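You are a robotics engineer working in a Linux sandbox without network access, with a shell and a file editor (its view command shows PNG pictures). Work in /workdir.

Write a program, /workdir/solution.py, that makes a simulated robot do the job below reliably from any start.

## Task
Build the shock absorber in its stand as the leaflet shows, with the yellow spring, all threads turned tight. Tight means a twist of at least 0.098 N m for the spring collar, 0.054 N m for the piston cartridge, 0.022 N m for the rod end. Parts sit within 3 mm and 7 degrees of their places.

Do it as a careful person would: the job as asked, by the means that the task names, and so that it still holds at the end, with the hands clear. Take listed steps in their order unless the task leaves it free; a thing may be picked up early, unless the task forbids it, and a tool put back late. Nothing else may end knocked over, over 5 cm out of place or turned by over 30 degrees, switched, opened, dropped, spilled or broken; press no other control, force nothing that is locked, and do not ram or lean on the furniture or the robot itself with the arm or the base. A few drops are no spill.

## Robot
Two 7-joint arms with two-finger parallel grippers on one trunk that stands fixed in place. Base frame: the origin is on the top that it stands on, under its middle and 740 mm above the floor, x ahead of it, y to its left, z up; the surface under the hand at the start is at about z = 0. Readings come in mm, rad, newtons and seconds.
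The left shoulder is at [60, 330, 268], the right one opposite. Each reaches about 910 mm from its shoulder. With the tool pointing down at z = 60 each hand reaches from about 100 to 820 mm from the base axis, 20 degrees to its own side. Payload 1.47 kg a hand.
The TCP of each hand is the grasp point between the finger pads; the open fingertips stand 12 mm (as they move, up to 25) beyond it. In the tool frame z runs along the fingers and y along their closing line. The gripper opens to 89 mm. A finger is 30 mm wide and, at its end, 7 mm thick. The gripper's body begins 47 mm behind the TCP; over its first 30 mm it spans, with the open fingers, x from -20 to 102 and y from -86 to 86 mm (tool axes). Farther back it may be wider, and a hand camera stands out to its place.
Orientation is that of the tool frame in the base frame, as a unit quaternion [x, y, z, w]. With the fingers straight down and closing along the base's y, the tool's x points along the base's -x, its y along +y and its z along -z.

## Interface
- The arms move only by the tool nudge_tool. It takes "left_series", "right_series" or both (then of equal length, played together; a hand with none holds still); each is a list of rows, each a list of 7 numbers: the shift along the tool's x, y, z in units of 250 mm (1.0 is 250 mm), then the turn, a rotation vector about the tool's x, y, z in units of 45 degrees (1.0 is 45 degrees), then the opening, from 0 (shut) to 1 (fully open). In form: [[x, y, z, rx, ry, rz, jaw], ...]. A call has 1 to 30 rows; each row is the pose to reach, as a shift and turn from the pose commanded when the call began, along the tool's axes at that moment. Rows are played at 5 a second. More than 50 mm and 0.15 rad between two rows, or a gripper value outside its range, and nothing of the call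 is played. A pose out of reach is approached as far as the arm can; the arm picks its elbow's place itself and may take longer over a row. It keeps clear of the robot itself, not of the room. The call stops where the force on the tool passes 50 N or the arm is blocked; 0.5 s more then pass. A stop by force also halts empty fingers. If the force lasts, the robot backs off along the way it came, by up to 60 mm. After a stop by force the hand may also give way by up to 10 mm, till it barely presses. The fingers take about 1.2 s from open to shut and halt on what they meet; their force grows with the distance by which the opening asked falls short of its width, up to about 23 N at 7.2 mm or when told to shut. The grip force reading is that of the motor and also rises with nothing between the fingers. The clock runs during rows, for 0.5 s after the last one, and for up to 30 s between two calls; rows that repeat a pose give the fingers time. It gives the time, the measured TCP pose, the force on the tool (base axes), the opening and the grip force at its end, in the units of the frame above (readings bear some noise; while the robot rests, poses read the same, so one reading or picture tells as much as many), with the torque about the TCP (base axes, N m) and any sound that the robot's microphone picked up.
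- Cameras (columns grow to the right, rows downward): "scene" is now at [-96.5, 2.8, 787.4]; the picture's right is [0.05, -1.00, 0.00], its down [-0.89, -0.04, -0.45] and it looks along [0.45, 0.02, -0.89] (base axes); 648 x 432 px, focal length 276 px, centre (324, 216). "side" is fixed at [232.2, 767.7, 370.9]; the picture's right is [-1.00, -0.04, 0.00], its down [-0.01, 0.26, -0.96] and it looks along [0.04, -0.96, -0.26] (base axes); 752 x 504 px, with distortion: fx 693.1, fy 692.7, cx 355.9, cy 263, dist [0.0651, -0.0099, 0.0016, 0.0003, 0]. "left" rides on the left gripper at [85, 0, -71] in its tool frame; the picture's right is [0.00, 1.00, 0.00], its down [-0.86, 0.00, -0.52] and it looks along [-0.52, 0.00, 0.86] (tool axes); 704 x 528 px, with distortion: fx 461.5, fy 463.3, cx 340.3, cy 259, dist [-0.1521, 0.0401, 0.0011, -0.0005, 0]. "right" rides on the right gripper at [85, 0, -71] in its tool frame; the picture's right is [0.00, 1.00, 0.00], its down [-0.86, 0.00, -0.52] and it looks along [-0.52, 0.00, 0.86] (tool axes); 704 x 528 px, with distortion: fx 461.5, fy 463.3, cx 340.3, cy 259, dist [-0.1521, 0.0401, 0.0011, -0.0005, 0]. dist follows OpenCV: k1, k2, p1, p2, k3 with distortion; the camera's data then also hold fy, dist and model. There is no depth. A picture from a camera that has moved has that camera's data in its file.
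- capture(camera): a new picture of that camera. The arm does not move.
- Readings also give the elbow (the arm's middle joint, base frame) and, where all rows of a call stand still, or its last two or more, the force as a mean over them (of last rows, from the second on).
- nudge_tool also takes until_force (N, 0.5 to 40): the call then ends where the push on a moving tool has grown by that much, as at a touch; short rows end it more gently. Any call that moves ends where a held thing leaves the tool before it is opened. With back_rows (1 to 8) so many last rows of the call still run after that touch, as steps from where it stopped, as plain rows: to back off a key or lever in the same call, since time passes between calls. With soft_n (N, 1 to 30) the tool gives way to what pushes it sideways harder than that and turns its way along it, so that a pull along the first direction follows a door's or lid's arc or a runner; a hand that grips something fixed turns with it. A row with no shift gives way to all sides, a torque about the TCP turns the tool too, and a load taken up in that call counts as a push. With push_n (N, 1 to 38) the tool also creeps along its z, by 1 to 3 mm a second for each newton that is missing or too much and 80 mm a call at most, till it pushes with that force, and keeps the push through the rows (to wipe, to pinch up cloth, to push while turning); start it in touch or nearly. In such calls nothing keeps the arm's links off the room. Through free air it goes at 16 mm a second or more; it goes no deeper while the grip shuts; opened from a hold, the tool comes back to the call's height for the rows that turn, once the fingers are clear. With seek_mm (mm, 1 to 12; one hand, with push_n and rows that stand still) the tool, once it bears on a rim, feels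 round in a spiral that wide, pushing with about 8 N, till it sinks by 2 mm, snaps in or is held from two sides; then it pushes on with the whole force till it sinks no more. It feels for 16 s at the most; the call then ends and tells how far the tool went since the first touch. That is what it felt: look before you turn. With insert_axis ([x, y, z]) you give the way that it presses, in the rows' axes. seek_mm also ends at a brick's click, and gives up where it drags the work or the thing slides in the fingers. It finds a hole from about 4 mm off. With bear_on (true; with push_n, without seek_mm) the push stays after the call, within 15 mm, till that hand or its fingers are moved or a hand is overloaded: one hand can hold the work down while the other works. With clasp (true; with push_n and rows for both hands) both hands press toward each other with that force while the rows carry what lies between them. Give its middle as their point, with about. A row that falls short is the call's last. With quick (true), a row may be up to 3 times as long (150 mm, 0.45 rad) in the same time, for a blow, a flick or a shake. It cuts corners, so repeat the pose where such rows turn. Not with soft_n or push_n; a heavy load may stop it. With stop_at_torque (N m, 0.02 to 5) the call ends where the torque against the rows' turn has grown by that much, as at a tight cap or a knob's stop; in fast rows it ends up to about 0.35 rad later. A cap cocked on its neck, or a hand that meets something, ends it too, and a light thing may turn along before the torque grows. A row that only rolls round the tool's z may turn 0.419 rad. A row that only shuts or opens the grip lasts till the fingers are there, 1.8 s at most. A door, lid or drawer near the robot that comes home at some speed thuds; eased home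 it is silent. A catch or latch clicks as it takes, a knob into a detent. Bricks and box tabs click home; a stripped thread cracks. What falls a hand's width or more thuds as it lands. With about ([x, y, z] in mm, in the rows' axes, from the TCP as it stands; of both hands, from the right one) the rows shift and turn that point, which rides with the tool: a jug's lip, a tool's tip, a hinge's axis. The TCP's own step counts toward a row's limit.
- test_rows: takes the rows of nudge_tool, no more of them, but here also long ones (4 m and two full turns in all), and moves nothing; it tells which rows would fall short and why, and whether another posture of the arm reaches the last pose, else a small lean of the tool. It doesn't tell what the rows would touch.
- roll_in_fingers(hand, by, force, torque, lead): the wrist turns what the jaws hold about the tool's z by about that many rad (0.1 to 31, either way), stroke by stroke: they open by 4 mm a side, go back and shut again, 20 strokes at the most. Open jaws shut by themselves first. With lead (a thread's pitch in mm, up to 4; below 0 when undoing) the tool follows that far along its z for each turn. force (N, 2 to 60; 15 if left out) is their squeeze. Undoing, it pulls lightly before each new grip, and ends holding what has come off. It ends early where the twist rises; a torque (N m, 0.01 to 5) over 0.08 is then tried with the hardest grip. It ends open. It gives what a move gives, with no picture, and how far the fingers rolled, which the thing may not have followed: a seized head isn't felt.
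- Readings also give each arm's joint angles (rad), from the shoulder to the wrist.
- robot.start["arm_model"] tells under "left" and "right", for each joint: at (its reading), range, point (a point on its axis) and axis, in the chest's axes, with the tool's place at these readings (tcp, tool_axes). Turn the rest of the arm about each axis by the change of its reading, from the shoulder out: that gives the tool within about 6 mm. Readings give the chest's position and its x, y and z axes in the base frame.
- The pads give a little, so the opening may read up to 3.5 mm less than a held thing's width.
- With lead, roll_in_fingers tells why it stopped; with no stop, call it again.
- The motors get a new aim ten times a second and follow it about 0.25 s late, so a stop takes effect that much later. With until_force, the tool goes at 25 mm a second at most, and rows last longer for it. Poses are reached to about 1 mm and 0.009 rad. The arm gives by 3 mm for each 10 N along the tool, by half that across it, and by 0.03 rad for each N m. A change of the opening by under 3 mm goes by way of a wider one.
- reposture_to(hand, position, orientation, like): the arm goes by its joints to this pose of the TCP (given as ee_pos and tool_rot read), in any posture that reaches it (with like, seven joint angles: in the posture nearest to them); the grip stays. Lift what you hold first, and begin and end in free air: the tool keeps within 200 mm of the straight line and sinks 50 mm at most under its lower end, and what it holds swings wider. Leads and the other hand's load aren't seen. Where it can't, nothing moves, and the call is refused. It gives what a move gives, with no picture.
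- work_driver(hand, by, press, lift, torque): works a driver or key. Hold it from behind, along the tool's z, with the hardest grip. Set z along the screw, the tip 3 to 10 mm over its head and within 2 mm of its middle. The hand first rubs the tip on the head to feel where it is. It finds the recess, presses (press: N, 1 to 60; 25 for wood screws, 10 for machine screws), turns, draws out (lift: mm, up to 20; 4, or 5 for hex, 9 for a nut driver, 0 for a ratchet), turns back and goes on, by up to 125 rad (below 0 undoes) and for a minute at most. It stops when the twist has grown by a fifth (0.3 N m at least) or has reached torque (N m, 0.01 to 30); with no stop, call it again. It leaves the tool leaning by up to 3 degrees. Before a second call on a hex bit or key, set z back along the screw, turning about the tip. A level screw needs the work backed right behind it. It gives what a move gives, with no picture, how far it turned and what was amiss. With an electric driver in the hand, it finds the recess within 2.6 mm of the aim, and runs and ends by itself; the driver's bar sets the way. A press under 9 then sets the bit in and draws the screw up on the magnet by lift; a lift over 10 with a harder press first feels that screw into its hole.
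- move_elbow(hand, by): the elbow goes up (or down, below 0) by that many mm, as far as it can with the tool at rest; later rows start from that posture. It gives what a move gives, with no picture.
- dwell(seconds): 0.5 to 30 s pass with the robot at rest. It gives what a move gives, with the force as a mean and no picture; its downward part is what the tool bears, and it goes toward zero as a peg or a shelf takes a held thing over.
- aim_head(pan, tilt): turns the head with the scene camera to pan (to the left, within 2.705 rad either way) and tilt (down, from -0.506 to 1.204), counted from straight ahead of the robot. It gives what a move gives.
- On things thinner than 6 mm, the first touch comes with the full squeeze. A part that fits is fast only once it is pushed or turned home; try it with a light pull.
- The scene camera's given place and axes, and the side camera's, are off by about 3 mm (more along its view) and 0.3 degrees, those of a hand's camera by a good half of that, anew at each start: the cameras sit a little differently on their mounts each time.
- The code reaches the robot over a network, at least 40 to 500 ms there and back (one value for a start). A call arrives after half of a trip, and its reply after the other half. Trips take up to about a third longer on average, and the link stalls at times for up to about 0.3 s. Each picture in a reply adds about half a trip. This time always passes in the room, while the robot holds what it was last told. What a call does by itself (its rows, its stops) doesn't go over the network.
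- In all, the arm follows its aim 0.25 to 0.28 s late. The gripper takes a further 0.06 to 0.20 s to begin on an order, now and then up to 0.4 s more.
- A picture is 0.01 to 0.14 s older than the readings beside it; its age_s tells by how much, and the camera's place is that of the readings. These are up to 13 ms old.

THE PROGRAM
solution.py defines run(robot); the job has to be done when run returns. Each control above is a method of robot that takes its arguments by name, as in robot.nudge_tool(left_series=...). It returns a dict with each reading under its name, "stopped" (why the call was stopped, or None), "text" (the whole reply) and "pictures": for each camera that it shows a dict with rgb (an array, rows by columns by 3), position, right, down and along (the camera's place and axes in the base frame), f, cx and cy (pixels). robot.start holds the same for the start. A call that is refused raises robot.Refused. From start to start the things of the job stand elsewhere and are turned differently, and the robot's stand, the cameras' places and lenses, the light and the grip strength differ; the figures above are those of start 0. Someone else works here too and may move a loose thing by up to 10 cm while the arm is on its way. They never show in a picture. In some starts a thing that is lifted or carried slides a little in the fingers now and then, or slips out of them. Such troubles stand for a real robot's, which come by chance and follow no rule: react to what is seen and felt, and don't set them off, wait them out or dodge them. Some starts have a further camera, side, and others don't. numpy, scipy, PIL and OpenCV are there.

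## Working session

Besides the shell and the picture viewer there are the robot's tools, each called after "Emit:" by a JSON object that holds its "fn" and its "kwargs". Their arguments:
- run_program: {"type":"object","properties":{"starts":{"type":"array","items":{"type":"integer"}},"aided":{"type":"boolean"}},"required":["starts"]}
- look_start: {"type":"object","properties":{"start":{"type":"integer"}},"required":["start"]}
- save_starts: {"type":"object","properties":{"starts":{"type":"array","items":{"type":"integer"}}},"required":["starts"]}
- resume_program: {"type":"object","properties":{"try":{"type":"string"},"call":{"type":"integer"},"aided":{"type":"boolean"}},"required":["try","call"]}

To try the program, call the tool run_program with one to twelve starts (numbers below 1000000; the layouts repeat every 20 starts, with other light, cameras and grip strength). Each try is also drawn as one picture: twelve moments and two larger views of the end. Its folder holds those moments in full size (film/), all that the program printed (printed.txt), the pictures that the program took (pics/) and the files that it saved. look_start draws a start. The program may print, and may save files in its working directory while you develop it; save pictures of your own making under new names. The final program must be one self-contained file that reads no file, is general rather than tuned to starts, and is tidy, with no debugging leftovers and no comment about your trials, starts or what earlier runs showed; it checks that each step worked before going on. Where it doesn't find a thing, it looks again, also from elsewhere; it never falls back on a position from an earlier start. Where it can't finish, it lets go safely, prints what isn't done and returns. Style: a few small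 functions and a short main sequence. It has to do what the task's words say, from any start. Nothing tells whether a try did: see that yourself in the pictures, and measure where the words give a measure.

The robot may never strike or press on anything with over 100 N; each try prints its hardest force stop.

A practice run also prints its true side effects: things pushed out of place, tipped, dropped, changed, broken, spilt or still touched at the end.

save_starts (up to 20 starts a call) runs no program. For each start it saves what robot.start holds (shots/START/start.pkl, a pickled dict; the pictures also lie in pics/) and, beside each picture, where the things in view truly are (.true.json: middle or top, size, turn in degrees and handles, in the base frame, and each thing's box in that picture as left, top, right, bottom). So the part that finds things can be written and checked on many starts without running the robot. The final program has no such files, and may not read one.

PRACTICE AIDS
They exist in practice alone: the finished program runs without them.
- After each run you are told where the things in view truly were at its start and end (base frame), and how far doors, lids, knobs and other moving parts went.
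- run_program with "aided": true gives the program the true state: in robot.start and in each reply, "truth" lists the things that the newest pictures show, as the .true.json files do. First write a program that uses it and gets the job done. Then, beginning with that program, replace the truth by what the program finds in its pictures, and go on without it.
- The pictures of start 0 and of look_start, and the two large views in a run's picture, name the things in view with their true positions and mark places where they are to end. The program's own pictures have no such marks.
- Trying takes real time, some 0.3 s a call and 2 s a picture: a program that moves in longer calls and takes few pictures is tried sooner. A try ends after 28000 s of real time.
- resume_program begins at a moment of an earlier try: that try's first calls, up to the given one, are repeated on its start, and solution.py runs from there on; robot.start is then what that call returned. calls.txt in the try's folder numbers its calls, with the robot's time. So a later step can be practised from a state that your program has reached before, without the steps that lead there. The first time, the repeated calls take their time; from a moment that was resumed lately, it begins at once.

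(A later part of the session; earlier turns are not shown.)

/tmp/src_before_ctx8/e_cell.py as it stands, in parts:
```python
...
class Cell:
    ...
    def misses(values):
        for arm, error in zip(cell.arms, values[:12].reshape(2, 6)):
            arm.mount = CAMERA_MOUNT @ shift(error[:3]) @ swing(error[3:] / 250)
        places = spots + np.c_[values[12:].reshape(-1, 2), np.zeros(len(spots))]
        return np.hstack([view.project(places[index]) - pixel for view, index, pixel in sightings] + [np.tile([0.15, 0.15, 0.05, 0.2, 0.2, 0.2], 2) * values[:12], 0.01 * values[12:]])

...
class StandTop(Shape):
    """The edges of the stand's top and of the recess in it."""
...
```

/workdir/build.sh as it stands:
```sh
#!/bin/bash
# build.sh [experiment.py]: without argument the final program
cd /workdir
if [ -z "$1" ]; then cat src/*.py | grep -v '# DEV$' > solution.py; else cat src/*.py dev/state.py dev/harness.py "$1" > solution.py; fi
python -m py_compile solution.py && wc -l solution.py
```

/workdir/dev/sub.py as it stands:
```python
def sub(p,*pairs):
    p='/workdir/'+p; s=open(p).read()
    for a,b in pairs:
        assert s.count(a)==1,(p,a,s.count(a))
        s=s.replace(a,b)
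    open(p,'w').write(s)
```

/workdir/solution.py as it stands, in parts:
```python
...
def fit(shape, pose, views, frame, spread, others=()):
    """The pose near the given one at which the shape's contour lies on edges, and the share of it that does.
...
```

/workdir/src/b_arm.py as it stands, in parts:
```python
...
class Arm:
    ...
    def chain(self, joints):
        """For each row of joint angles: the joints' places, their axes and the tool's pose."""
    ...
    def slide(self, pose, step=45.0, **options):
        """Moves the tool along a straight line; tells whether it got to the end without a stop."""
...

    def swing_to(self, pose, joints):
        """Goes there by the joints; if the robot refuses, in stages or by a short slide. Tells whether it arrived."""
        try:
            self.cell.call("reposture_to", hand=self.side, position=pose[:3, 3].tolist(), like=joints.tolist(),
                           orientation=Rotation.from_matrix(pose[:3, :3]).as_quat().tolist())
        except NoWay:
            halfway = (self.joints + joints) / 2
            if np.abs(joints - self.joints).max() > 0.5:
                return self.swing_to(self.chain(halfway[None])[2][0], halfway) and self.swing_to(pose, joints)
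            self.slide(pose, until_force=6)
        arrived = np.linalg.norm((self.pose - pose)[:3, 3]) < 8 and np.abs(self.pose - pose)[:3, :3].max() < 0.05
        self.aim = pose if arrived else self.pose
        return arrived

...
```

```bash
cd /workdir; cat src/e_cell.py src/f_find.py
```

```text
# ---------------------------------------------------------------- the work place

WALL = -655.0
STAND_TOP = 31.5
STAND_PLACE = shift(-30, 0, 0)
LABEL = grid([-86], np.linspace(-42, 42, 7), [BOARD_TOP])
PEGS = [(-45, 110, 7.5, 23), (-45, -110, 12.5, 21), (40, -110, 10, 18), (40, -185, 14, 88), (35.5, 110, 2, 13), (35.5, 185, 2, 13)]


def viewpoint(target, distance, bearing, slope):
    """The tool pose from which the hand's camera looks at the target, that many degrees downward."""
    tool = turn("zy", bearing, slope - 59) @ DOWN
    camera = tool @ CAMERA_MOUNT
    return shift(target - distance * camera[:3, 2] - camera[:3, 3]) @ tool


def upright(x, y, radius, height):
    return cylinder(shift(x, y, 0), radius, 0, height)


class Cell:
    """The robot, and what it knows of the things around it."""

    def __init__(self, robot):
        self.robot, self.reply = robot, robot.start
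        self.arms = []
        self.arms += [Arm(self, "left"), Arm(self, "right")]
        self.parts = make_parts()
        self.board = self.stand = self.leaflet = self.axis = None
        self.tried = []
        self.shoulders = [solid for arm in self.arms for solid in
                          (upright(*arm.pivots[0, :2], 58, 330), upright(*arm.pivots[0, :2], 66, 25))]

    def call(self, name, **arguments):
        try:
            self.reply = {**self.reply, **getattr(self.robot, name)(**arguments)}
        except self.robot.Refused as refusal:
            raise NoWay(f"{name} was refused: {refusal}")
        for arm in self.arms:
            if arm.load:
                arm.load.pose = arm.pose @ arm.hold
                if arm.read("grip_width") < 2:
                    part, arm.load, arm.aim = arm.load, None, arm.pose
                    part.pose = None
                    raise Trouble(f"the {part.name} slipped out of the fingers")
        return self.reply

    def other(self, arm):
        return self.arms[arm is self.arms[0]]

    def fixtures(self):
        """The solids that stay where they are; until they have been seen, all the room just above the top."""
        top, wall = (290, -590) if self.board is None else (0, self.board[1, 3] + WALL)
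        pole = shift(-5, 0, 110) @ turn("y", -14)
        solids = [lambda points: np.minimum(points[..., 2] - top, points[..., 1] - wall),
                  upright(5, 0, 52, 40), box(np.eye(4), (-30, -28, 0), (35, 28, 112)), box(np.eye(4), (0, -28, 78), (78, 28, 112)),
                  cylinder(pole, 20, 0, 100), cylinder(pole, 45, 100, 700)]
        if self.board is not None:
            solids += [box(self.board, (-100, -240, 0), (100, 240, BOARD_TOP)),
                       box(self.stand, (-35, -45, 0), (35, 45, STAND_TOP)), box(self.stand, (-41, -51, 0), (41, 51, 16)),
                       box(self.leaflet @ turn("y", -np.degrees(LEAFLET_SLOPE)), (0, -212, -175), (302, 212, 1))]
            solids += [upright(*apply(self.board, (x, y, 0))[:2], radius, height) for x, y, radius, height in PEGS]
        return solids

    def things(self, but=()):
        """The solids of the parts whose places are known."""
        return [solid for part in self.parts if part.pose is not None and part not in but for solid in part.solids()]

    def solids(self, arm, but=()):
        """All that the arm has to keep clear of."""
        return self.fixtures() + self.things([arm.load, *but]) + self.other(arm).solids()

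    @property
    def built(self):
        return [part for part in self.parts if part.height is not None]

    @property
    def mouth(self):
        """The height of the top of what stands so far."""
        return max([STAND_TOP] + [part.height + part.pieces[-1].high for part in self.built])

    def lowest(self, part, tool, width):
        """How low the part's foot can be brought on the stand, with the hand at that pose in the part's frame."""
        tool = turn("z", np.degrees(np.arctan2(tool[0, 1], tool[1, 1]))) @ tool
        hand = [box(tool, *corners) for corners in gripper_boxes(width)]
        points = np.vstack([grid(range(-32, 33, 16), range(-40, 41, 5), [STAND_TOP])] + [apply(other.place, other.cloud) for other in self.built if other is not part])
        heights = np.arange(part.seat + part.play, self.mouth + 3, 2)
        blocked = gap(hand, points - heights[:, None, None] * UP) < 0.4
        return heights[blocked].max() + 2 if blocked.any() else heights[0]

    def capture(self, arm):
        return View(self.call("capture", camera=arm.side)["pictures"][arm.side], arm)

    def look(self, arm, target, distance, bearing, slope):
        """A view of the target from as near to the wished viewpoint as the arm can get, or None."""
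        changes = grid([0, 50], [0, 20, -20, 40, -40], [0, -15, 15], [0, 0.2])
        changes = changes[np.argsort(np.abs(changes) @ [1 / 50, 1 / 25, 1 / 14, 6])]
        poses = [viewpoint(target + aside * distance * np.array([0.7, -0.7 * arm.sign, 0]), distance + farther,
                           bearing + swung, slope + steeper) for farther, swung, steeper, aside in changes]
        for chunk in np.array_split(np.array(poses), [1, 12]):
            joints, strain = arm.postures(chunk)
            for pose in chunk[(strain < 2) & (arm.room(joints, self.solids(arm)).min(0) > 25)]:
                with suppress(NoWay):
                    arm.go(pose)
                    arm.slide(pose)
                    return self.capture(arm)
        return None

    def watch(self, arm, points, slopes, but=(), given=()):
        """Adds to the given views till three, from different sides, show as many of the points as can be."""
        options, points = grid([190, 250, 310], range(0, 360, 15), slopes), points[::len(points) // 50 + 1]
        poses = np.array([viewpoint(points.mean(0), *option) for option in options])
        cameras = poses @ arm.mount
        joints, strain = arm.postures(poses)
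        sights = points[:, None] + np.geomspace(0.01, 0.9, 30)[:, None] * (cameras[:, None, None, :3, 3] - points[:, None])
        hidden = (gap(self.solids(arm, but), sights) < 0).mean(1)
        costs = strain + 5 * hidden + options[:, 0] / 100 + np.abs(joints - arm.joints).max(1) / 10
        costs[arm.room(joints, self.solids(arm)).min(0) < 18] = np.inf
        views = list(given)
        for _ in range(9):
            best = np.argmin(costs + sum(4 * ramp(angle(cameras[:, :3, 2], view.pose[:3, 2]), 60, 0) for view in views))
            if len(views) == 3 or np.isinf(costs[best]):
                break
            costs[best] = np.inf
            with suppress(NoWay):
                arm.go(poses[best])
                arm.slide(poses[best])
                views.append(self.capture(arm))
        return views


def close_views(cell, points, slopes, but):
    """Views of the points from three sides, by the nearer hand or else by both."""
    views = []
    for arm in 2 * sorted(cell.arms, key=lambda arm: np.linalg.norm(arm.pose[:3, 3] - points[0])):
        if len(views) < 3:
            with suppress(NoWay):
                cell.other(arm).park()
            arm.grip(FULL_OPENING)
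            views = cell.watch(arm, points, slopes, but, views)
    if len(views) < 2:
        raise NoWay("no hand can get near enough for a close look")
    return views


def find_fixtures(cell):
    """Finds the board and the leaflet with the head's camera."""
    for arm in cell.arms:
        raised = shift(0, 0, max(0, 350 - arm.pose[2, 3])) @ arm.pose
        arm.swing_to(raised, arm.refine(raised[None], arm.joints[None], ease=0)[0][0])
    for arm in cell.arms:
        arm.park()
    for pan, tilt in [(0, 1.1), (0.3, 1.0), (-0.3, 1.0), (0, 0.8)]:
        cell.call("aim_head", pan=pan, tilt=tilt)
        view = View(cell.call("capture", camera="scene")["pictures"]["scene"])
        board = find_board(view)
        leaflet = None if board is None else find_leaflet([view], board @ shift(200, 0, 0), (90, 200, 30))
        if leaflet is not None:
            cell.board, cell.stand, cell.leaflet = board, board @ STAND_PLACE, leaflet
            return
    raise Trouble("the board and the leaflet are not to be seen")


def circle_label(cell, arm):
    """Views of the board's label from all round."""
    label = apply(cell.board, LABEL.mean(0))
    views = [cell.look(arm, label, 240, arm.sign * bearing, slope) for bearing, slope in [(-10, 55), (65, 62), (140, 75), (215, 72)]]
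    return [view for view in views if view]


def sweep(cell, arm, wider=0):
    """Views of all that lies on the arm's side of the top, and in its middle."""
    x, y = cell.board[:2, 3]
    spots = [(0, 180, 260, 65), (-130, 20, 180, 78), (-130, 180, 110, 75), (70, 190, 30, 72), (70, 20, 5, 65)]
    if wider:
        spots += [(0, 60, 40, 50), (-60, 100, 200, 50), (-130, 180 + wider, 150, 60), (0, 180 + wider, 90, 60), (130, 180 + wider, 45, 60)]
    cell.other(arm).park()
    arm.grip(FULL_OPENING)
    views = [cell.look(arm, np.array([max(x + ahead, 130), y + arm.sign * aside, 0]), 350, arm.sign * bearing, slope)
             for ahead, aside, bearing, slope in spots]
    return [view for view in views if view]


def from_above(view, spot, half):
    """The board around the spot as it looks from straight above, at 4 pixels to the mm."""
    ticks = np.arange(-half, half, 0.25)
    return np.nan_to_num(view.sample(view.rgb[..., 1].copy(), spot + grid(ticks, ticks, [0]))).reshape(len(ticks), -1)


def calibrate(cell, views):
    """Finds how the hands' cameras sit on their mounts, so that all views agree on the letters of the label."""
    spots, sightings = apply(cell.board, LABEL), []
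    for index, spot in enumerate(spots):
        seeing = [view for view in views if view.sees(spot + grid([-9, 7], [-9, 9], [1]), cell.fixtures()).all()]
        seeing.sort(key=lambda view: np.linalg.norm(view.pose[:3, 3] - spot - [0, 0, 200]))
        for view in seeing:
            match = cv2.matchTemplate(from_above(view, spot, 15), from_above(seeing[0], spot, 7), cv2.TM_CCOEFF_NORMED)
            _, likeness, _, (y, x) = cv2.minMaxLoc(cv2.resize(match, None, fx=5, fy=5, interpolation=cv2.INTER_CUBIC))
            if likeness > 0.8:
                sightings.append((view, index, view.project(spot + [(x - 2) / 20 - 8, (y - 2) / 20 - 8, 0])))

    def misses(values):
        for arm, error in zip(cell.arms, values[:12].reshape(2, 6)):
            arm.mount = CAMERA_MOUNT @ shift(error[:3]) @ swing(error[3:] / 250)
        places = spots + np.c_[values[12:].reshape(-1, 2), np.zeros(len(spots))]
        return np.hstack([view.project(places[index]) - pixel for view, index, pixel in sightings] + [np.tile([0.15, 0.15, 0.05, 0.2, 0.2, 0.2], 2) * values[:12], 0.01 * values[12:]])

    values = np.zeros(12 + 2 * len(spots))
    for loss in ("soft_l1", "cauchy"):
        values = least_squares(misses, values, loss=loss, f_scale=0.5).x
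    misses(values)
    return len(sightings)


class StandTop(Shape):
    """The edges of the stand's top and of the recess in it."""

    def contour(self, eye):
        sides = [line((x * 35, -38, STAND_TOP), (x * 35, 38, STAND_TOP)) for x in (-1, 1)]
        ends = [line((-28, y * 45, STAND_TOP), (28, y * 45, STAND_TOP)) for y in (-1, 1)]
        return joined([(points[::3], tangents[::3]) for points, tangents in sides + ends] + [circle(12.5, STAND_TOP)])


def mat_colour(cell, views):
    spots = apply(cell.board, grid(np.linspace(-70, 80, 12), np.r_[-220:-70:15, 80:230:15], [BOARD_TOP]))
    return np.nanmedian(np.vstack([view.sample(view.rgb, spots)[view.sample(view.fingers, spots) == 0] for view in views]), axis=0)


def get_ready(cell):
    """Finds the fixtures, calibrates the hands' cameras and gives views of the whole work place."""
    find_fixtures(cell)
    views = []
    for arm in cell.arms:
        views += circle_label(cell, arm) + sweep(cell, arm)
        arm.park()
    for spread in (6, 3):
        cell.stand, share = fit(StandTop([]), cell.stand, views, cell.stand, [spread, spread, 0, 0, 0, 1.5])
        cell.board = cell.stand @ inv(STAND_PLACE)
        if spread > 3:
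            calibrate(cell, views)
    cell.axis = cell.stand
    leaflet = find_leaflet(views, cell.leaflet, (20, 20, 3))
    cell.leaflet = cell.leaflet if leaflet is None else leaflet
    for arm in cell.arms:
        arm.mat = mat_colour(cell, [view for view in views if view.arm is arm])
    return views


# ---------------------------------------------------------------- finding the parts

def stand_out(cell, view, part):
    """How well each pixel is the middle of a patch that has the part's colour and about its size."""
    depth = np.linalg.norm(view.on_level(view.centre, 15)[0] - view.pose[:3, 3])
    size = np.ptp(part.paint, axis=0).max() * view.focal[0] / min(depth, 450)
    colour = view.colour(part.colour)
    if part.colour in ("pale", "dark"):
        holders = [(x, y, radius + 3, BOARD_TOP, height + 1) for x, y, radius, height in PEGS] + [(-30, 0, 14, STAND_TOP, STAND_TOP)]
        stand, top = [view.outline([apply(cell.stand, grid([-x, x], [-y, y], z))]) for x, y, z in
                      [(42, 52, [BOARD_TOP, STAND_TOP]), (34, 44, [STAND_TOP])]]
        colour = colour * (1 - stand + top) * (1 - view.outline(apply(cell.board @ shift(x, y, 0), surface([Piece(*sizes)])) for x, y, *sizes in holders))
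    inner, outer = [cv2.blur(np.nan_to_num(colour), (int(width) | 1,) * 2) for width in (0.5 * min(size, 60), 2.4 * size)]
    return inner - outer + 0 * colour


def likely_spots(cell, part, views, middle, half, count):
    """The places around the middle at which most views show the part's colour."""
    size = np.ptp(part.paint, axis=0)
    step = size[:2].min() / 3.5
    spots = grid(*[np.arange(m - h, m + h, step) for m, h in zip(middle, half)], np.arange(4, part.length + STAND_TOP, 1.5 * step))
    maps = [stand_out(cell, view, part) for view in views]
    votes = (np.array([view.sample(image, chunk) for view, image in zip(views, maps)]) for chunk in np.array_split(spots, len(spots) // 20000 + 1))
    scores = np.hstack([np.nansum(vote, 0) / (np.isfinite(vote).sum(0) + 1.5) for vote in votes])
    order = np.argsort(-scores)[:6000]
    spots = spots[order[scores[order] > 0.1]]
    spots = spots[gap(cell.fixtures() + cell.shoulders + cell.things(but=[part]), spots[:, None]) > 2]
    found = []
    while len(spots) and len(found) < count:
        found.append(spots[0])
        spots = spots[np.linalg.norm(spots - spots[0], axis=1) > 0.8 * size.max() + 12]
    return found


def contrast(part, poses, views, ground, blur=1.5):
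    """For each pose: how much more of the part's colour lies just inside its outline than just outside.

    A pose in which it does not rest on the ground gets less.
    """
    points = carry(poses, part.paint[::len(part.paint) // 90 + 1])
    ways = circle(1.7, 0)[0][:, :2] / 1.7
    steps = []
    for view in views:
        pixels = np.float32(view.project(points))
        outline = np.take_along_axis(pixels, (pixels @ np.float32(ways.T)).argmax(1)[..., None], 1)
        offsets = np.array([-2, -0.8, 0.8, 2])[:, None, None, None] * blur * ways * view.focal / np.linalg.norm(view.pose[:3, 3] - points[0, 0])
        shown = read_pixels(view.colour(part.colour), outline + offsets)
        steps.append(shown[:2].mean(0) - shown[2:].mean(0))
    share = np.nansum(steps, (0, 2)) / (np.isfinite(steps).sum((0, 2)) + 0.3 * np.isnan(steps).sum((0, 2)))
    return share - 0.03 * (np.abs(gap(ground, carry(poses, part.cloud[::2]))).clip(1.5, 15) - 1.5)


def trial_poses(part, spot, views, ground):
    """Some different poses in which the part fits the patch of colour at the spot, and their contrasts."""
    rng = np.random.default_rng(0)
    middle = shift(0, 0, np.ptp(part.paint[:, 2]) / 2 + part.paint[:, 2].min())
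    ways = np.vstack([grid([0, 45, 90, 135], [0, 180], [0]), grid(range(0, 360, 45), [35, 90, 145], [0])])
    poses = np.array([shift(spot) @ turn("zyz", *way) for way in ways])
    freedom = np.where(ways[:, 1:2] % 180 == 0, [0, 0, 0.3], 0.3)[:, None]
    for scale in np.geomspace(1, 0.1, 12):
        noise = rng.normal(size=(2, len(ways), 20, 3)) * scale * (np.arange(20) > 0)[:, None]
        moves = np.tile(np.eye(4), (len(ways), 20, 1, 1))
        moves[..., :3, :3] = Rotation.from_rotvec((noise[0] * freedom).reshape(-1, 3)).as_matrix().reshape(-1, 20, 3, 3)
        moves[..., :3, 3] = noise[1] * (np.ptp(part.paint, axis=0) + 10) / 6
        trials = poses[:, None] @ moves
        scores = contrast(part, trials.reshape(-1, 4, 4) @ inv(middle), views, ground, 1 + 2.5 * scale).reshape(len(ways), -1)
        poses = trials[np.arange(len(ways)), scores.argmax(1)]
    chosen = []
    for score, pose in sorted(zip(scores.max(1), poses @ inv(middle)), key=lambda pair: -pair[0] - 0.05 * (abs(pair[1][2, 2]) > 0.999)):
        if all(angle(pose[:3, 2], other[:3, 2]) > 25 or not (part.round or abs(pose[:3, 0] @ other[:3, 0]) > 0.9) for _, other in chosen):
            chosen.append((score, pose))
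    return chosen[:5]


def fit_resting(part, pose, views, others, slack=1.0):
    """Fits the part to the views; if it is all but upright or upside down, it is taken to be just that."""
    middle = shift(0, 0, part.paint[:, 2].mean())
    spin = 0 if part.round else 8 * slack
    if abs(pose[2, 2]) < 0.9999:
        pose, share = fit(part, pose, views, pose @ middle, [1.2 * slack] * 3 + [5 * slack] * 2 + [spin], others)
    if abs(pose[2, 2]) > np.cos(np.radians(6)):
        level = along(np.zeros(3), np.sign(pose[2, 2]) * pose[:3, 2])
        pose = shift((pose @ middle)[:3, 3]) @ inv(level) @ shift(-(pose @ middle)[:3, 3]) @ pose
        pose, share = fit(part, pose, views, pose @ middle, [1.2 * slack] * 3 + [0, 0, spin], others)
    return pose, share


def best_of(finds):
    return max(finds, key=lambda find: find[0], default=(0.0, np.eye(4)))


def judge(part, pose, views, others):
    """The pose fitted to the views, after how well it agrees with them."""
    pose, share = fit_resting(part, pose, views, others)
    return share + contrast(part, pose[None], views, others)[0], pose


def search(cell, part, views, middle, half):
    """Where the views show the like of the part within half of the middle: scores and poses, the best first."""
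    others = cell.fixtures() + cell.shoulders + cell.things(but=[part])
    finds = []
    for spot in likely_spots(cell, part, views, middle, half, 5):
        seeing = [view for view in views if view.sees(spot + grid([-5, 5], [-5, 5], [4]), others).mean() > 0.7]
        seeing = sorted(seeing, key=lambda view: np.linalg.norm(view.pose[:3, 3] - spot))[:5]
        if len(seeing) > 1:
            trials = trial_poses(part, spot, seeing, [solid for solid in others if solid(spot) < part.length + 30])
            judged = [judge(part, pose, seeing, others) for score, pose in trials if score > max(0.1, trials[0][0] - 0.25)]
            finds.append(best_of(judged))
    return sorted(finds, key=lambda find: -find[0])


def survey(cell, part, views, wider=0):
    """The poses anywhere on the top in which the part may lie, the most likely first."""
    finds = search(cell, part, views, cell.stand[:2, 3], np.add((260, 370), wider))
    print("survey", part.name, [(round(s, 2), p[:3, 3].round().tolist()) for s, p in finds])  # DEV
    poses = []
    for score, pose in finds:
        if score > 0.5 and all(np.linalg.norm((pose - other) @ [0, 0, part.length / 2, 1]) > 20 for other in poses):
            poses.append(pose)
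    return poses


def find_parts(cell, views):
    for part in cell.parts:
        part.pose = next(iter(survey(cell, part, views)), None)


def polish(part, score, pose, views, others):
    """Tries the part lying every way round at that place, then small changes of the best pose; gives score and pose."""
    rng, middle = np.random.default_rng(0), shift(0, 0, part.length / 2)
    finds = [(score, pose)]
    for bearing in range(0, 360, 20):
        lying = shift((pose @ middle)[:3, 3]) @ turn("zy", bearing, 90) @ inv(middle)
        finds.append(judge(part, shift(0, 0, np.clip(-gap(others, apply(lying, part.cloud)), -3, 3)) @ lying, views, others))
    for count in range(40):
        change = shift(rng.normal(0, 1.5, 3)) @ swing(rng.normal(0, 0.15, 3)) @ (DOWN if count % 4 == 3 else np.eye(4))
        finds.append(judge(part, best_of(finds)[1] @ middle @ change @ inv(middle), views, others))
    return best_of(finds)


def recognise(cell, part, views, spot, guesses=()):
    """The score and the pose with which close views show the part best around the spot."""
    others = cell.fixtures() + cell.things(but=[part])
    finds = search(cell, part, views, spot[:2], (25, 25)) + [judge(part, guess, views, others) for guess in guesses]
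    score, pose = best_of(finds)
    if 0.5 < score < 1.35:
        score, pose = polish(part, score, pose, views, others)
    return score, part.spun(pose, views, others)


def look_closely(cell, part, guess):
    """The part's score and pose in close views of the guess; no score if they rather show a part that looks like it."""
    def centre(pose):
        return apply(pose, part.paint).mean(0)

    part.pose, score, pose = guess, 0, guess
    with suppress(NoWay):
        views = close_views(cell, apply(guess, part.cloud), (35, 50, 65), but=[part])
        score, pose = recognise(cell, part, views, centre(guess), [guess])
        print("close", part.name, round(score, 2), pose[:3, 3].round(1).tolist(), round(angle(pose[:3, 2], UP)), true(cell, part))  # DEV
    part.pose = None
    for rival in cell.parts:
        if 0.85 < score < 1.3 and rival is not part and rival.height is None and {part.colour, rival.colour} <= {"pale", "dark"}:
            rival_score, rival_pose = recognise(cell, rival, views, centre(pose))
            print("rival", rival.name, round(rival_score, 2), rival_pose[:3, 3].round(1).tolist())  # DEV
            if rival_score > score and gap(rival.solids(rival_pose), centre(pose)[None]) < 4:
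                rival.pose, score = rival_pose, 0
    return score, shift(0, 0, np.clip(-gap(cell.fixtures(), apply(pose, part.cloud)), 0, 1)) @ pose


def locate(cell, part, enough):
    """Finds the part where it was last seen, or else in new views of the top; it looks on till a score is enough."""
    def guesses():
        if part.pose is not None:
            yield part.pose
        for wider in (0, 120):
            yield from survey(cell, part, [view for arm in cell.arms for view in sweep(cell, arm, wider)], wider)

    finds = []
    for guess in guesses():
        finds.append(look_closely(cell, part, guess))
        if finds[-1][0] > enough:
            break
    score, pose = best_of(finds)
    if score < 0.85:
        raise Trouble(f"the {part.name} is not to be seen")
    part.pose = pose
```

```bash
cd /workdir; cat src/g_handle.py
```

```text
# ---------------------------------------------------------------- taking hold of a part

CLEAR = 14.0
LIFT = shift(0, 0, 60)
HAND_OVER_COST = 5.0
SET_DOWN_COST = 10.0


def cheapest(options, further_cost, failure):
    """Of the options (cost, *details), the details that cost least once further_cost(*details) is added."""
    best, least = None, np.inf
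    for cost, *details in sorted(options, key=lambda option: option[0]):
        if cost + 0.25 >= least:
            break
        cost += further_cost(*details)
        if cost < least:
            best, least = details, cost
    if best is None:
        raise NoWay(failure)
    return best


def lean(tool):
    """By how many degrees the fingers point away from straight down."""
    return np.degrees(np.arctan2(np.hypot(tool[0, 2], tool[1, 2]), -tool[2, 2]))


@lru_cache(None)
def swept_points(width):
    """Points of the hand, open and shut around that width, and on its way in."""
    wide, shut = gripper_points(round(width + CLEAR)), gripper_points(round(width))
    return np.vstack([wide, shut[shut[:, 2] > 10], wide[::3] - [0, 0, 20], wide[1::3] - [0, 0, 40], wide[2::3] - [0, 0, 60]])


def effort(arm, tool, width, solids):
    """How hard it is for the arm to bring its hand in to that pose: more where that was tried, infinite where it can't."""
    points = apply(tool, swept_points(width))
    near = [solid for solid in solids + arm.cell.shoulders if solid(tool[:3, 3]) < 250]
    if gap(near, points[:200]) < 0.5 or gap(near, points) < 0.5:
        return np.inf
    before, strain = arm.postures(tool @ BACK)
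    joints, reached = arm.refine(np.array([tool, LIFT @ tool]), np.tile(before, (2, 1)), ease=0, rounds=10)
    strain = max(strain[0], arm.strain(joints)[0][0])
    if strain > 2.5 or not reached.all() or gap(solids, *arm.links(np.vstack([joints, before]))).min() < 18:
        return np.inf
    tried = sum(0.7 * (np.linalg.norm((tool - old)[:3, :3]) < 0.9) + 0.3 * (by is arm)
                for by, old in arm.cell.tried if np.linalg.norm((tool - old)[:3, 3]) < 25)
    return strain + max(0, 1.5 - gap(near, points)) / 2 + max(0, 6 - gap(near, points + 6 * UP)) / 2 + tried


def putting_cost(cell, part, grasp):
    """How awkward it is to build the part in with that grasp; infinite where it can't be done."""
    if lean(grasp.tool) > (61 if part.round and grasp.tool[2, 0] >= 0 else 31):
        return np.inf
    height = cell.lowest(part, grasp.tool, grasp.width)
    short = height > part.seat + part.play
    return np.inf if short and height > cell.mouth - 8 else lean(grasp.tool) / 20 + short


def in_line(tool, slack=1e-3):
    """Whether a hand at that pose in a part's frame holds it from above, along its axis."""
    return lean(tool) < 2.5 * slack and np.hypot(*(tool @ shift(0, 0, 14))[:2, 3]) < slack


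def second_grasps(cell, part, first, width):
    """The options (cost, grasp) for a hand that takes the part over along its axis from a hand at the pose first."""
    giver = [box(first, *corners) for corners in gripper_boxes(width) + gripper_boxes(width + CLEAR)[:6]]
    options = []
    for ways in part.grasps:
        if in_line(ways[0].tool) and np.isfinite(putting_cost(cell, part, ways[0])):
            for grasp in ways[::max(1, len(ways) // 8)]:
                room = gap(giver, apply(grasp.tool, swept_points(grasp.width)))
                options += [(grasp.cost + max(0, 8 - room) / 3, grasp)] * int(room > 1.2)
    return options


def plan_grasp(cell, part):
    """The arm and the grasp with which to take the part; of a part with like ends, also which is to be its foot."""
    @lru_cache(None)
    def sequel(kind):
        grasp = part.grasps[kind][0]
        direct = putting_cost(cell, part, grasp) if loose else 0.0
        if np.isfinite(direct):
            return direct
        return min([SET_DOWN_COST] + [HAND_OVER_COST + cost for cost, _ in second_grasps(cell, part, grasp.tool, grasp.width)])

    def least_sequel(grasp):
        return min(lean(grasp.tool) / 20, HAND_OVER_COST)

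    def further_cost(arm, pose, kind, grasp):
        cost = effort(arm, pose @ grasp.tool, grasp.width, solids)
        return cost if np.isinf(cost) else cost + sequel(kind) - least_sequel(grasp)

    loose, solids = part.height is None, cell.fixtures() + cell.things(but=[part])
    flipped = part.pose @ shift(0, 0, part.length + part.pieces[0].low) @ DOWN
    options = []
    for pose in [part.pose] + [flipped] * (loose and len(part.pieces) == 1):
        for kind, ways in enumerate(part.grasps):
            for grasp in ways if loose or in_line(ways[0].tool) else []:
                tool = pose @ grasp.tool
                if lean(tool) < 66:
                    cost = grasp.cost + lean(tool) / 20 + least_sequel(grasp)
                    options += [(cost - arm.sign * tool[1, 3] / 600, arm, pose, kind, grasp) for arm in cell.arms]
    arm, part.pose, _, grasp = cheapest(options, further_cost, f"no way to take the {part.name}")
    return arm, grasp


def close_on(arm, part, grasp):
    """Slides the open hand over the part and shuts it."""
    tool = part.pose @ grasp.tool
    entry = tool @ shift(0, 0, -min(45, 29 - apply(inv(tool), apply(part.pose, part.cloud))[:, 2].min()))
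    arm.slide(entry, until_force=6)
    arm.settle(entry, 0.8)
    arm.slide(tool, step=4, until_force=5)
    if np.linalg.norm((arm.pose - tool)[:3, 3]) > 3:
        raise Trouble(f"the hand met something on its way to the {part.name}")
    arm.settle(tool)
    hold = inv(grasp.tool)
    hold[[0, 2], 3] = (inv(arm.pose) @ part.pose)[[0, 2], 3]
    if abs(arm.grip(0) - grasp.width) > 2:
        raise Trouble(f"the fingers did not close on the {part.name}")
    arm.load, arm.hold, arm.width = part, hold, grasp.width


def let_go(arm):
    """Opens the fingers and draws them back."""
    arm.load = None
    arm.grip(arm.read("grip_width") + CLEAR)
    arm.slide(arm.aim @ BACK, until_force=10)


def approach(cell, part):
    """Brings an open hand to just short of the part; gives the arm and its grasp."""
    arm, grasp = plan_grasp(cell, part)
    cell.tried.append((arm, part.pose @ grasp.tool))
    cell.other(arm).park()
    arm.grip(grasp.width + CLEAR)
    arm.go(part.pose @ grasp.tool @ BACK)
    arm.slide(arm.aim)
    print("approach", part.name, arm.side, 'pitch', round(lean(grasp.tool)), 'lean', round(lean(arm.aim)), 'in tool', inv(grasp.tool)[:3, 3], grasp.width, round(grasp.cost, 2))  # DEV
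    return arm, grasp


def shove(cell, part):
    """Pushes a part that lies too close to something to be taken out into the open, with shut fingers."""
    def further_cost(arm, tool, way):
        cost = effort(arm, tool, -CLEAR, solids + part.solids())
        return cost if np.isinf(cost) else cost + max(effort(arm, shift(share * way) @ tool, -CLEAR, solids) for share in (0.5, 1))

    solids, cloud = cell.fixtures() + cell.things(but=[part]), apply(part.pose, part.cloud)
    options = []
    for bearing in ANY_SPIN:
        frame = shift(cloud.mean(0)[:2], cloud[:, 2].min() + 2.5) @ turn("z", bearing)
        rear, way = apply(inv(frame), cloud)[:, 0].min(), 50 * frame[:3, 0]
        if gap(solids + cell.shoulders, cloud + 2 * UP + np.linspace(0.2, 0.8, 4)[:, None, None] * way).min() > 0:
            crowded = -gap(solids + cell.shoulders, apply(frame, [[40, 0, 60]])) / 10
            for ahead, aside, swung, pitch in grid([-6, -14], [0, -6, 6], ANY_SPIN, range(-30, 61, 15)):
                tool = frame @ shift(rear + ahead, aside, 0) @ turn("zy", swung, pitch) @ DOWN @ shift(15 * np.sign(pitch), 0, -fingertip(0))
                options += [(crowded + (abs(aside) - ahead) / 16 + abs(pitch) / 60, arm, tool, way) for arm in cell.arms]
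    arm, tool, way = cheapest(options, further_cost, f"no way to get at the {part.name}")
    cell.tried.append((arm, tool))
    cell.other(arm).park()
    arm.grip(0)
    arm.go(tool @ BACK)
    for pose in (tool, shift(way) @ tool, shift(way) @ tool @ BACK):
        arm.slide(pose, step=3, until_force=4)
        state(arm, 'shove')  # DEV
    part.pose = shift(0.8 * way) @ part.pose


def pick(cell, part, may_shove):
    """Picks the loose part up, after a last look that it has not been moved; gives the arm that holds it."""
    try:
        arm, grasp = approach(cell, part)
    except NoWay:
        if may_shove:
            shove(cell, part)
        raise
    views, others = [cell.capture(arm)], cell.fixtures() + cell.things(but=[part])
    pose, share = fit(part, part.pose, views, shift(part.pose[:3, 3]), [1.5, 1.5, 0, 0, 0, 0], others)
    print("last look", round(share, 2), round(contrast(part, pose[None], views, others)[0], 2), (pose - part.pose)[:3, 3])  # DEV
    if share + contrast(part, pose[None], views, others)[0] < 0.55 or np.linalg.norm((pose - part.pose)[:3, 3]) > 3:
        raise Trouble(f"the {part.name} is no longer where it was")
    close_on(arm, part, grasp)
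    state(arm, 'closed')  # DEV
    arm.slide(LIFT @ arm.aim, step=8)
    return arm if np.isfinite(putting_cost(cell, part, grasp)) else hand_over(cell, arm)


def set_down(cell, arm):
    """Puts the held part down on a free spot of the board."""
    arm.slide(shift(0, 0, 50) @ arm.aim, until_force=10)
    tool = turn("z", -15 * arm.sign) @ DOWN
    depth = max(apply(arm.hold, arm.load.cloud)[:, 2].max(), fingertip(arm.width))
    spots = apply(cell.board, grid([-60, -30, 0, 30, 60], arm.sign * np.arange(60, 220, 20), [BOARD_TOP]))
    spot = spots[gap(cell.solids(arm), spots[:, None] + 45 * UP).argmax()]
    arm.go(shift(spot + (depth + 45) * UP) @ tool)
    arm.slide(shift(spot + (depth - 10) * UP) @ tool, step=2, until_force=3)
    let_go(arm)


def clear_hands(cell):
    """Frees both hands safely, wherever they are, and takes them to their places of rest."""
    for arm in sorted(cell.arms, key=lambda arm: arm.load is not None):
        for escape in [(0, 0, 0), -60 * arm.aim[:3, 2], (0, 0, 60), (0, 60 * arm.sign, 0)]:
            with suppress(Trouble):
                arm.slide(shift(escape) @ arm.aim, until_force=5)
                if arm.load:
                    set_down(cell, arm)
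                if arm.opening < FULL_OPENING:
                    let_go(arm)
                arm.park()
                break


def measure_hold(arm, views):
    """Finds how the part really sits in the fingers; it may have tipped or slid in them."""
    def moved(change, doubt):
        rough, _ = fit(part, frame @ change @ inv(frame) @ part.pose, views, frame, slack * [3, 1, 3, 1, 3, 1], others)
        pose, share = fit(part, rough, views, frame, slack, others)
        return share - doubt, pose

    part, frame = arm.load, arm.pose @ shift(0, 0, 12)
    others = arm.cell.fixtures() + arm.cell.things(but=[part])
    slack = np.array([1.5, 0.5, 1.5, 0.7 if part.round else 2, 2, 4 * (not part.round)])
    finds = [fit(part, part.pose, views, frame, slack, others)[::-1]] + [moved(turn("y", pitch), 0.05) for pitch in (-12, 0, 12)]
    if best_of(finds)[0] < 0.25:
        finds += [moved(shift(0, 0, way), 0.12) for way in range(-32, 41, 8)]
    share, pose = best_of(finds)
    print("hold", part.name, len(views), [round(t[0], 2) for t in finds], (inv(arm.pose) @ pose @ inv(arm.hold))[:3, 3], Rotation.from_matrix((inv(arm.pose) @ pose @ inv(arm.hold))[:3, :3]).as_rotvec(degrees=True))  # DEV
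    if share < 0.2:
        raise Trouble(f"the {part.name} does not sit in the fingers as it should")
    part.pose = part.spun(pose, views, others, favour=0.1)
    arm.hold = inv(arm.pose) @ part.pose


def hand_over(cell, giver):
    """Passes the part to the other hand, which takes it along its axis; gives that arm."""
    part, taker = giver.load, cell.other(giver)
    first = inv(giver.hold)
    options = []
    for cost, grasp in second_grasps(cell, part, first, giver.width):
        level = inv(along(first[:3, 3], grasp.tool[:3, 2] - first[:3, 2]))
        for spin in range(0, 360, 30):
            pose = shift(350, 0, 260) @ turn("xz", -90 * giver.sign, spin) @ level
            options.append((cost + (lean(pose @ first) + lean(pose @ grasp.tool)) / 60, pose, grasp))

    def further_cost(pose, grasp):
        return effort(giver, pose @ first, giver.width, cell.fixtures()) + effort(taker, pose @ grasp.tool, grasp.width, cell.fixtures())

    pose, grasp = cheapest(options, further_cost, f"no way to hand the {part.name} over")
    giver.go(pose @ first)
    taker.grip(FULL_OPENING)
    measure_hold(giver, cell.watch(taker, apply(part.pose, part.cloud), (30, 55, 80), given=[cell.capture(giver)]))
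    taker.grip(grasp.width + CLEAR)
    taker.go(part.pose @ grasp.tool @ BACK)
    close_on(taker, part, grasp)
    let_go(giver)
    giver.park()
    return taker
```

```bash
cd /workdir; cat src/h_build.py src/i_main.py
```

```text
# ---------------------------------------------------------------- building a part in

PIVOT = shift(0, 0, 20)
SLOT_PLAY = 3.0


def measure_axis(cell, views):
    """Finds how the shock absorber, which rocks a little in its stand, leans."""
    firm = [part for part in cell.built if not isinstance(part, Spring)]
    if firm:
        shape = Shape([piece._replace(frame=part.place @ piece.frame) for part in firm for piece in part.pieces])
        others, pivot = cell.fixtures() + cell.things(but=firm), cell.stand @ PIVOT
        trials = [fit(shape, pivot @ turn("x", tilt) @ inv(PIVOT), views, pivot, [0.6, 0.6, 0.3, 1.5, 1.5, 0], others) for tilt in (-3.5, 0, 3.5)]
        cell.axis, share = max(trials, key=lambda trial: trial[1])
        print("axis", [round(t[1], 2) for t in trials], (inv(cell.stand) @ cell.axis @ [0, 0, 20, 1])[:3], (inv(cell.stand) @ cell.axis @ [0, 0, cell.mouth, 1])[:3])  # DEV
        for part in cell.built:
            part.pose = cell.axis @ part.place


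def over_stand(cell, arm):
    """Carries the part to just above the stand; gives the turn about the stand's axis at which it is held there."""
    part, grasp = arm.load, inv(arm.hold)
    low = cell.stand @ shift(0, 0, cell.lowest(part, grasp, arm.width))
    wished = turn("z", -15 * arm.sign)[:3, 0]
    options = []
    for degrees in ANY_SPIN if cell.built else (0, 180):
        spin, askew = turn("z", degrees), not part.round and degrees % 180 > 0
        options.append((angle(-(low @ spin @ grasp)[:3, 0], wished) / 60 + 10 * askew, spin))
    solids = cell.fixtures() + cell.things(but=[part, *cell.built])
    spin, = cheapest(options, lambda spin: effort(arm, low @ spin @ grasp, arm.width, solids), "no way to the stand")
    cell.tried.append((arm, low @ spin @ grasp))
    overhang = max(0, -apply(grasp, gripper_points(round(arm.width)))[:, 2].min())
    arm.go(cell.axis @ shift(0, 0, cell.mouth + overhang + 12) @ spin @ grasp)
    arm.slide(arm.aim)
    return spin


def line_up(cell, arm):
    """Measures the held part and the shock absorber below it with both hands' cameras."""
    part, observer = arm.load, cell.other(arm)
    foot = apply(part.pose, part.cloud[part.cloud[:, 2] < 12][::2])
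    below = apply(cell.axis, grid([0], [0], part.pose[2, 3] - np.arange(12, 42, 3)))
    observer.grip(FULL_OPENING)
    views = cell.watch(observer, np.vstack([foot, below]), (20, 35), [part, *cell.built], [cell.capture(arm)])
    observer.park()
    measure_hold(arm, views)
    measure_axis(cell, views)


def enter(cell, arm, spin):
    """Lowers the held part gently over the top of the shock absorber; gives the height of its foot if it went on."""
    def tool(foot):
        return cell.axis @ shift(0, 0, foot) @ spin @ inv(arm.hold)

    def height():
        return (inv(cell.axis) @ part.pose)[2, 3]

    part = arm.load
    above, inside = part.gate + 2.5, max(part.gate - 6, part.seat + part.play - 1)
    arm.slide(tool(height()), step=3, until_force=3)
    if arm.slide(tool(above), step=3, until_force=3):
        for _ in range(3):
            arm.settle(tool(above))
            state(arm, 'above'); print((inv(cell.axis) @ part.pose)[:3, 3])  # DEV
            arm.slide(shift((inside - above) * cell.axis[:3, 2]) @ arm.aim, step=1, until_force=3)
            state(arm, 'entered'); print((inv(cell.axis) @ part.pose)[:3, 3])  # DEV
            if height() < inside + 2.3:
                return height()
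            arm.slide(tool(above), step=3)
    arm.slide(shift(12 * cell.axis[:3, 2]) @ arm.aim)
    return None


def put(cell, arm):
    """Threads the held part onto the shock absorber."""
    part, spin = arm.load, over_stand(cell, arm)
    for _ in range(5):
        line_up(cell, arm)
        part.height = enter(cell, arm, spin)
        if part.height is not None:
            part.spin = spin_of(spin)
            return
    raise Trouble(f"the {part.name} does not go on")


def set_upright(cell, arm, offset=np.eye(4)):
    """Brings the shock absorber upright by the part on it that the hand holds."""
    tool = cell.stand @ offset @ arm.load.place @ inv(arm.hold)
    arm.slide(tool, step=2, until_force=5)
    arm.settle(tool)
    cell.axis = cell.stand
    state(arm, 'upright')  # DEV


def press_home(cell, arm):
    """Lowers the held part on the shock absorber till it bears on something, or the hand can go no lower."""
    part = arm.load
    lowest = cell.lowest(part, inv(arm.hold), arm.width)
    for height, step, force in [(lowest + 3, 2.5, 4), (lowest - 3, 0.7, 3)]:
        if height < part.height:
            arm.slide(shift(0, 0, height - part.height) @ arm.aim, step=step, until_force=force)
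            part.height = part.pose[2, 3]
        state(arm, 'low'); print((inv(cell.stand) @ part.pose)[:3, 3], lowest)  # DEV


def screw(cell, arm):
    """Turns the held part down its thread, till the twist has twice risen well beyond what it needs."""
    part, arm.load = arm.load, None
    stops = []
    while len(stops) < 6 and not part.tight:
        stop = cell.call("roll_in_fingers", hand=arm.side, by=31.0, force=15, torque=2 * part.torque + 0.01, lead=1.0)["stopped"]
        state(arm, 'rolled'); print(brief(cell.reply))  # DEV
        arm.aim, arm.opening = arm.pose, float(arm.read("grip_width"))
        if stop and "twist" not in stop:
            raise Trouble(f"turning the {part.name} ended: {stop}")
        stops.append(bool(stop))
        part.tight = sum(stops[-2:]) == 2
        arm.settle(shift(*cell.stand[:2, 3], part.seat + 0.5 + arm.hold[2, 3]) @ DOWN, 0.8)


def inspect(cell, part):
    """Looks whether the part is on the shock absorber, and how high."""
    part.height, part.pose = None, cell.axis @ shift(0, 0, part.height or part.gate)
    views = close_views(cell, apply(cell.axis @ shift(0, 0, part.seat), part.cloud), (20, 35), but=[part, *cell.built])
    part.pose = None
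    measure_axis(cell, views)
    others, finds = cell.fixtures() + cell.things(), []
    for height, spin in grid(np.arange(part.seat, part.gate + 4, 6), [0] if part.round or not cell.built else [0, 45, 90, 135]):
        pose = cell.axis @ shift(0, 0, height) @ turn("z", spin)
        slack = [0.7, 0.7, 2, 1, 1, 15 * (not part.round)] if cell.built else [0.6, 0.6, 2, 3, 2, 0]
        finds.append(fit(part, pose, views, pose, slack, others))
    pose, share = max(finds, key=lambda find: find[1])
    place = inv(cell.axis) @ pose
    print("inspect", part.name, len(views), [(round(s, 2), round((inv(cell.axis) @ p)[2, 3], 1)) for p, s in sorted(finds, key=lambda f: -f[1])[:4]], place[:3, 3], true(cell, part))  # DEV
    if share > 0.35:
        part.pose, part.height, part.spin = pose, place[2, 3], spin_of(place)
    if part.done:
        part.height = part.seat
    else:
        part.tight = False


def advance(cell, part, attempt):
    """Brings the part onto the shock absorber, or takes hold of it there, and gets it as far home as that hold allows."""
    if part.height is None:
        locate(cell, part, enough=min(0.95 + 0.1 * attempt, 1.25))
        arm = pick(cell, part, may_shove=attempt > 1)
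        put(cell, arm)
    else:
        arm, grasp = approach(cell, part)
        close_on(arm, part, grasp)
        if part is cell.parts[0]:
            arm.slide(LIFT @ arm.aim, step=8)
            part.height = None
            put(cell, arm)
    set_upright(cell, arm)
    press_home(cell, arm)
    if part.torque and in_line(inv(arm.hold), 1.2) and part.height < part.seat + part.play + 1.5:
        screw(cell, arm)
    let_go(arm)


def build_in(cell, part):
    """Works on the part till it is seen to be home."""
    cell.tried.clear()
    for attempt in range(12):
        print("=====", part.name, cell.robot.n - 1, cell.reply["clock"])  # DEV
        try:
            advance(cell, part, attempt)
        except Trouble as trouble:
            print(f"Trying again: {trouble}.")
            clear_hands(cell)
        if part.height is not None or part.pose is None:
            inspect(cell, part)
        if part.done:
            return
    raise Trouble(f"the {part.name} could not be built in")


def straighten(cell):
    """Tightening turns and tips the shock absorber within its play in the stand; this sets it straight again.

    It rolls on its eye and stays up only where that bears on an end of the slot, so it is set a trifle to one side.
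    """
    def tipped():
        return (inv(cell.stand) @ top.pose)[1, 3]

    top, twisted = cell.parts[-1], SLOT_PLAY
    for _ in range(12):
        side = -np.copysign(1, tipped())
        print("===== straighten", cell.robot.n - 1, cell.reply["clock"], top.spin, side)  # DEV
        cell.tried.clear()
        try:
            arm, grasp = approach(cell, top)
            close_on(arm, top, grasp)
            top.spin, twisted = top.spin + twisted, 0
            set_upright(cell, arm, shift(0, 2.3 * side, 0.4) @ turn("x", 0.4 * side))
            let_go(arm)
        except Trouble as trouble:
            print(f"Trying again: {trouble}.")
            clear_hands(cell)
        inspect(cell, top)
        if not top.done:
            build_in(cell, top)
        if abs(tipped()) < 2:
            return
    raise Trouble("the shock absorber does not stay upright")


# ---------------------------------------------------------------- the job

def run(robot):
    cell = Cell(robot)
    try:
        find_parts(cell, get_ready(cell))
        for part in cell.parts:
            build_in(cell, part)
        straighten(cell)
        print("The shock absorber is built.")
    except Trouble as trouble:
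        missing = [f"building in the {part.name}" for part in cell.parts if not part.done]
        print(f"Stopped: {trouble}. Not done: {', '.join([*missing, 'setting it straight'])}.")
    finally:
        clear_hands(cell)
```

```bash
cd /workdir/dev && python - <<'EOF'
from sub import sub
sub('src/b_arm.py',
('''    def swing_to(self, pose, joints):''','''    def swing_to(self, pose, joints, splits=3):'''),
('''            halfway = (self.joints + joints) / 2
            if np.abs(joints - self.joints).max() > 0.5:
                return self.swing_to(self.chain(halfway[None])[2][0], halfway) and self.swing_to(pose, joints)
            self.slide(pose, until_force=6)
''','''            halfway = (self.joints + joints) / 2
            if np.abs(joints - self.joints).max() < 0.5:
                self.slide(pose, until_force=6)
            elif splits and self.swing_to(self.chain(halfway[None])[2][0], halfway, splits - 1):
                return self.swing_to(pose, joints, splits - 1)
'''))
EOF
cd /workdir; grep -n "def swing_to" -A18 src/b_arm.py; grep -h REFUSED runs/032*/out.txt | cut -c1-330 | sort | uniq -c | sort -rn | head; cat dev/x_full.py; cat dev/harness.py | head -80
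```

```text
199:    def swing_to(self, pose, joints, splits=3):
200-        """Goes there by the joints; if the robot refuses, in stages or by a short slide. Tells whether it arrived."""
201-        try:
202-            self.cell.call("reposture_to", hand=self.side, position=pose[:3, 3].tolist(), like=joints.tolist(),
203-                           orientation=Rotation.from_matrix(pose[:3, :3]).as_quat().tolist())
204-        except NoWay:
205-            halfway = (self.joints + joints) / 2
206-            if np.abs(joints - self.joints).max() < 0.5:
207-                self.slide(pose, until_force=6)
208-            elif splits and self.swing_to(self.chain(halfway[None])[2][0], halfway, splits - 1):
209-                return self.swing_to(pose, joints, splits - 1)
210-        arrived = np.linalg.norm((self.pose - pose)[:3, 3]) < 8 and np.abs(self.pose - pose)[:3, :3].max() < 0.05
211-        self.aim = pose if arrived else self.pose
212-        return arrived
213-
214-    def go(self, pose):
215-        """Takes the tool to the pose through free air."""
216-        for attempt in range(4):
217-            routes = (route for detour in range(7) for route in self.routes(pose, detour))
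     45 REFUSED reposture_to it found no way there; nothing moved
_run = run
def run(robot):
    import resource
    robot = Recorder(robot)
    try: _run(robot)
    except Exception: print(_tb.format_exc()); raise
    u = resource.getrusage(0)
    say(open('out.txt').read().splitlines()[-1], sum('Trying again' in l for l in open('out.txt')), 'retries', u.ru_maxrss // 1024, 'MB', round(u.ru_utime), 's')


# ======== dev harness
import pickle as _pickle, time as _time, traceback as _tb
np.set_printoptions(suppress=True, precision=2, linewidth=200, legacy='1.25')
_out = open('out.txt', 'w'); say = print
def print(*a, **k): say(*a, **k, file=_out); _out.flush()
_plain = (np.ndarray, float, int, bool, str, type(None), np.floating)
def snapshot(cell):
    keep = lambda o: {k: v for k, v in vars(o).items() if isinstance(v, _plain)}
    return keep(cell), [keep(a) | {'load': a.load and a.load.name} for a in cell.arms], [{k: v for k, v in keep(p).items() if k in ('pose', 'height', 'tight', 'spin')} for p in cell.parts]
def restore(cell):
    import base64
    c, arms, parts = _pickle.loads(base64.b64decode(STATE)); vars(cell).update(c)
    for p, d in zip(cell.parts, parts): vars(p).update(d)
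    for a, d in zip(cell.arms, arms):
        vars(a).update(d); a.load = next((p for p in cell.parts if p.name == d['load']), None)
_cell_init = Cell.__init__
def _init(self, robot):
    _cell_init(self, robot); robot.cell = self
Cell.__init__ = _init
class Recorder:
    def __init__(s, robot):
        s.robot, s.start, s.Refused = robot, robot.start, robot.Refused
        s.f = open('log.pkl', 'wb'); s.states = open('states.pkl', 'wb'); s.cell = None; s.n = 0; s.truth = {}; s.save('start', {}, robot.start)
    def save(s, name, k, r):
        if isinstance(r, dict):
            for t in r.get('truth') or []: s.truth[t['name']] = t
            r = dict(r)
            r['pictures'] = {c: {**p, 'rgb': cv2.imencode('.png', p['rgb'], [16, 1])[1]} for c, p in (r.get('pictures') or {}).items()}
        _pickle.dump((name, k, r), s.f); s.f.flush(); s.n += 1
    def __getattr__(s, name):
        def call(**k):
            s.states.write(_pickle.dumps((s.n - 1, snapshot(s.cell) if s.cell else None))); s.states.flush()
            try: r = getattr(s.robot, name)(**k)
            except s.Refused as e:
                s.save(name, k, str(e)); print('REFUSED', name, e); raise
            s.save(name, k, r); return r
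        return call
def true_pose(robot, name):
    t = robot.truth[name]; return np.array(t['centre'], float), t
def state(arm, tag=''):
    r = arm.cell.reply; h = arm.side
    print(f"[{arm.cell.robot.n-1}]", tag, h, 't', r['clock'], r[h+'_ee_pos'], 'F', r[h+'_ft_force'], 'T', r[h+'_torque'], 'w', r[h+'_grip_width'], r[h+'_finger_force'], (r['stopped'] or '')[:90])
def from_truth(cell):
    for p in cell.parts:
        t = cell.robot.truth.get(p.name)
        if t and t['tilt'] in (0, 180):
            p.pose = shift(t['centre']) @ turn('zx', t['yaw'] + 90, t['tilt']) @ shift(0, 0, -p.length / 2)
def brief(r): return [l for l in r['text'].split('\n') if not l.startswith(('left', 'right', 'clock', 'chest', 'head'))]
def true(cell, part):
    t = getattr(cell.robot, 'truth', {}).get(part.name)
    return t and f"TRUE {np.int32(t['centre']).tolist()} tilt {t['tilt']} yaw {t['yaw']:.0f}"
```

```bash
cd /workdir/dev && python - <<'EOF'
from sub import sub
sub('src/e_cell.py',
('''        cell.stand, share = fit(StandTop([])''','''        cell.stand, _ = fit(StandTop([])'''),
('''    misses(values)
    return len(sightings)
''','''    misses(values)
'''))
EOF
cd /workdir; ./build.sh; python -m pyflakes solution.py 2>&1 | head; cp solution.py /tmp/final_candidate_1.py; ./build.sh dev/x_full.py; ps aux --sort=-rss | head -4 | cut -c1-150
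```

```text
1641 solution.py
python3.13: No module named pyflakes
1720 solution.py
USER       PID %CPU %MEM    VSZ   RSS TTY      STAT START   TIME COMMAND
root         1  0.4  0.3  67968 14516 ?        S<Ll Dec22   3:44 /process_api --firecracker-init --addr 0.0.0.0:2024 --max-ws-buffer-size 32768 --bloc
agent    16438  0.0  0.1   7112  4240 ?        R    07:37   0:00 ps aux --sort=-rss
```

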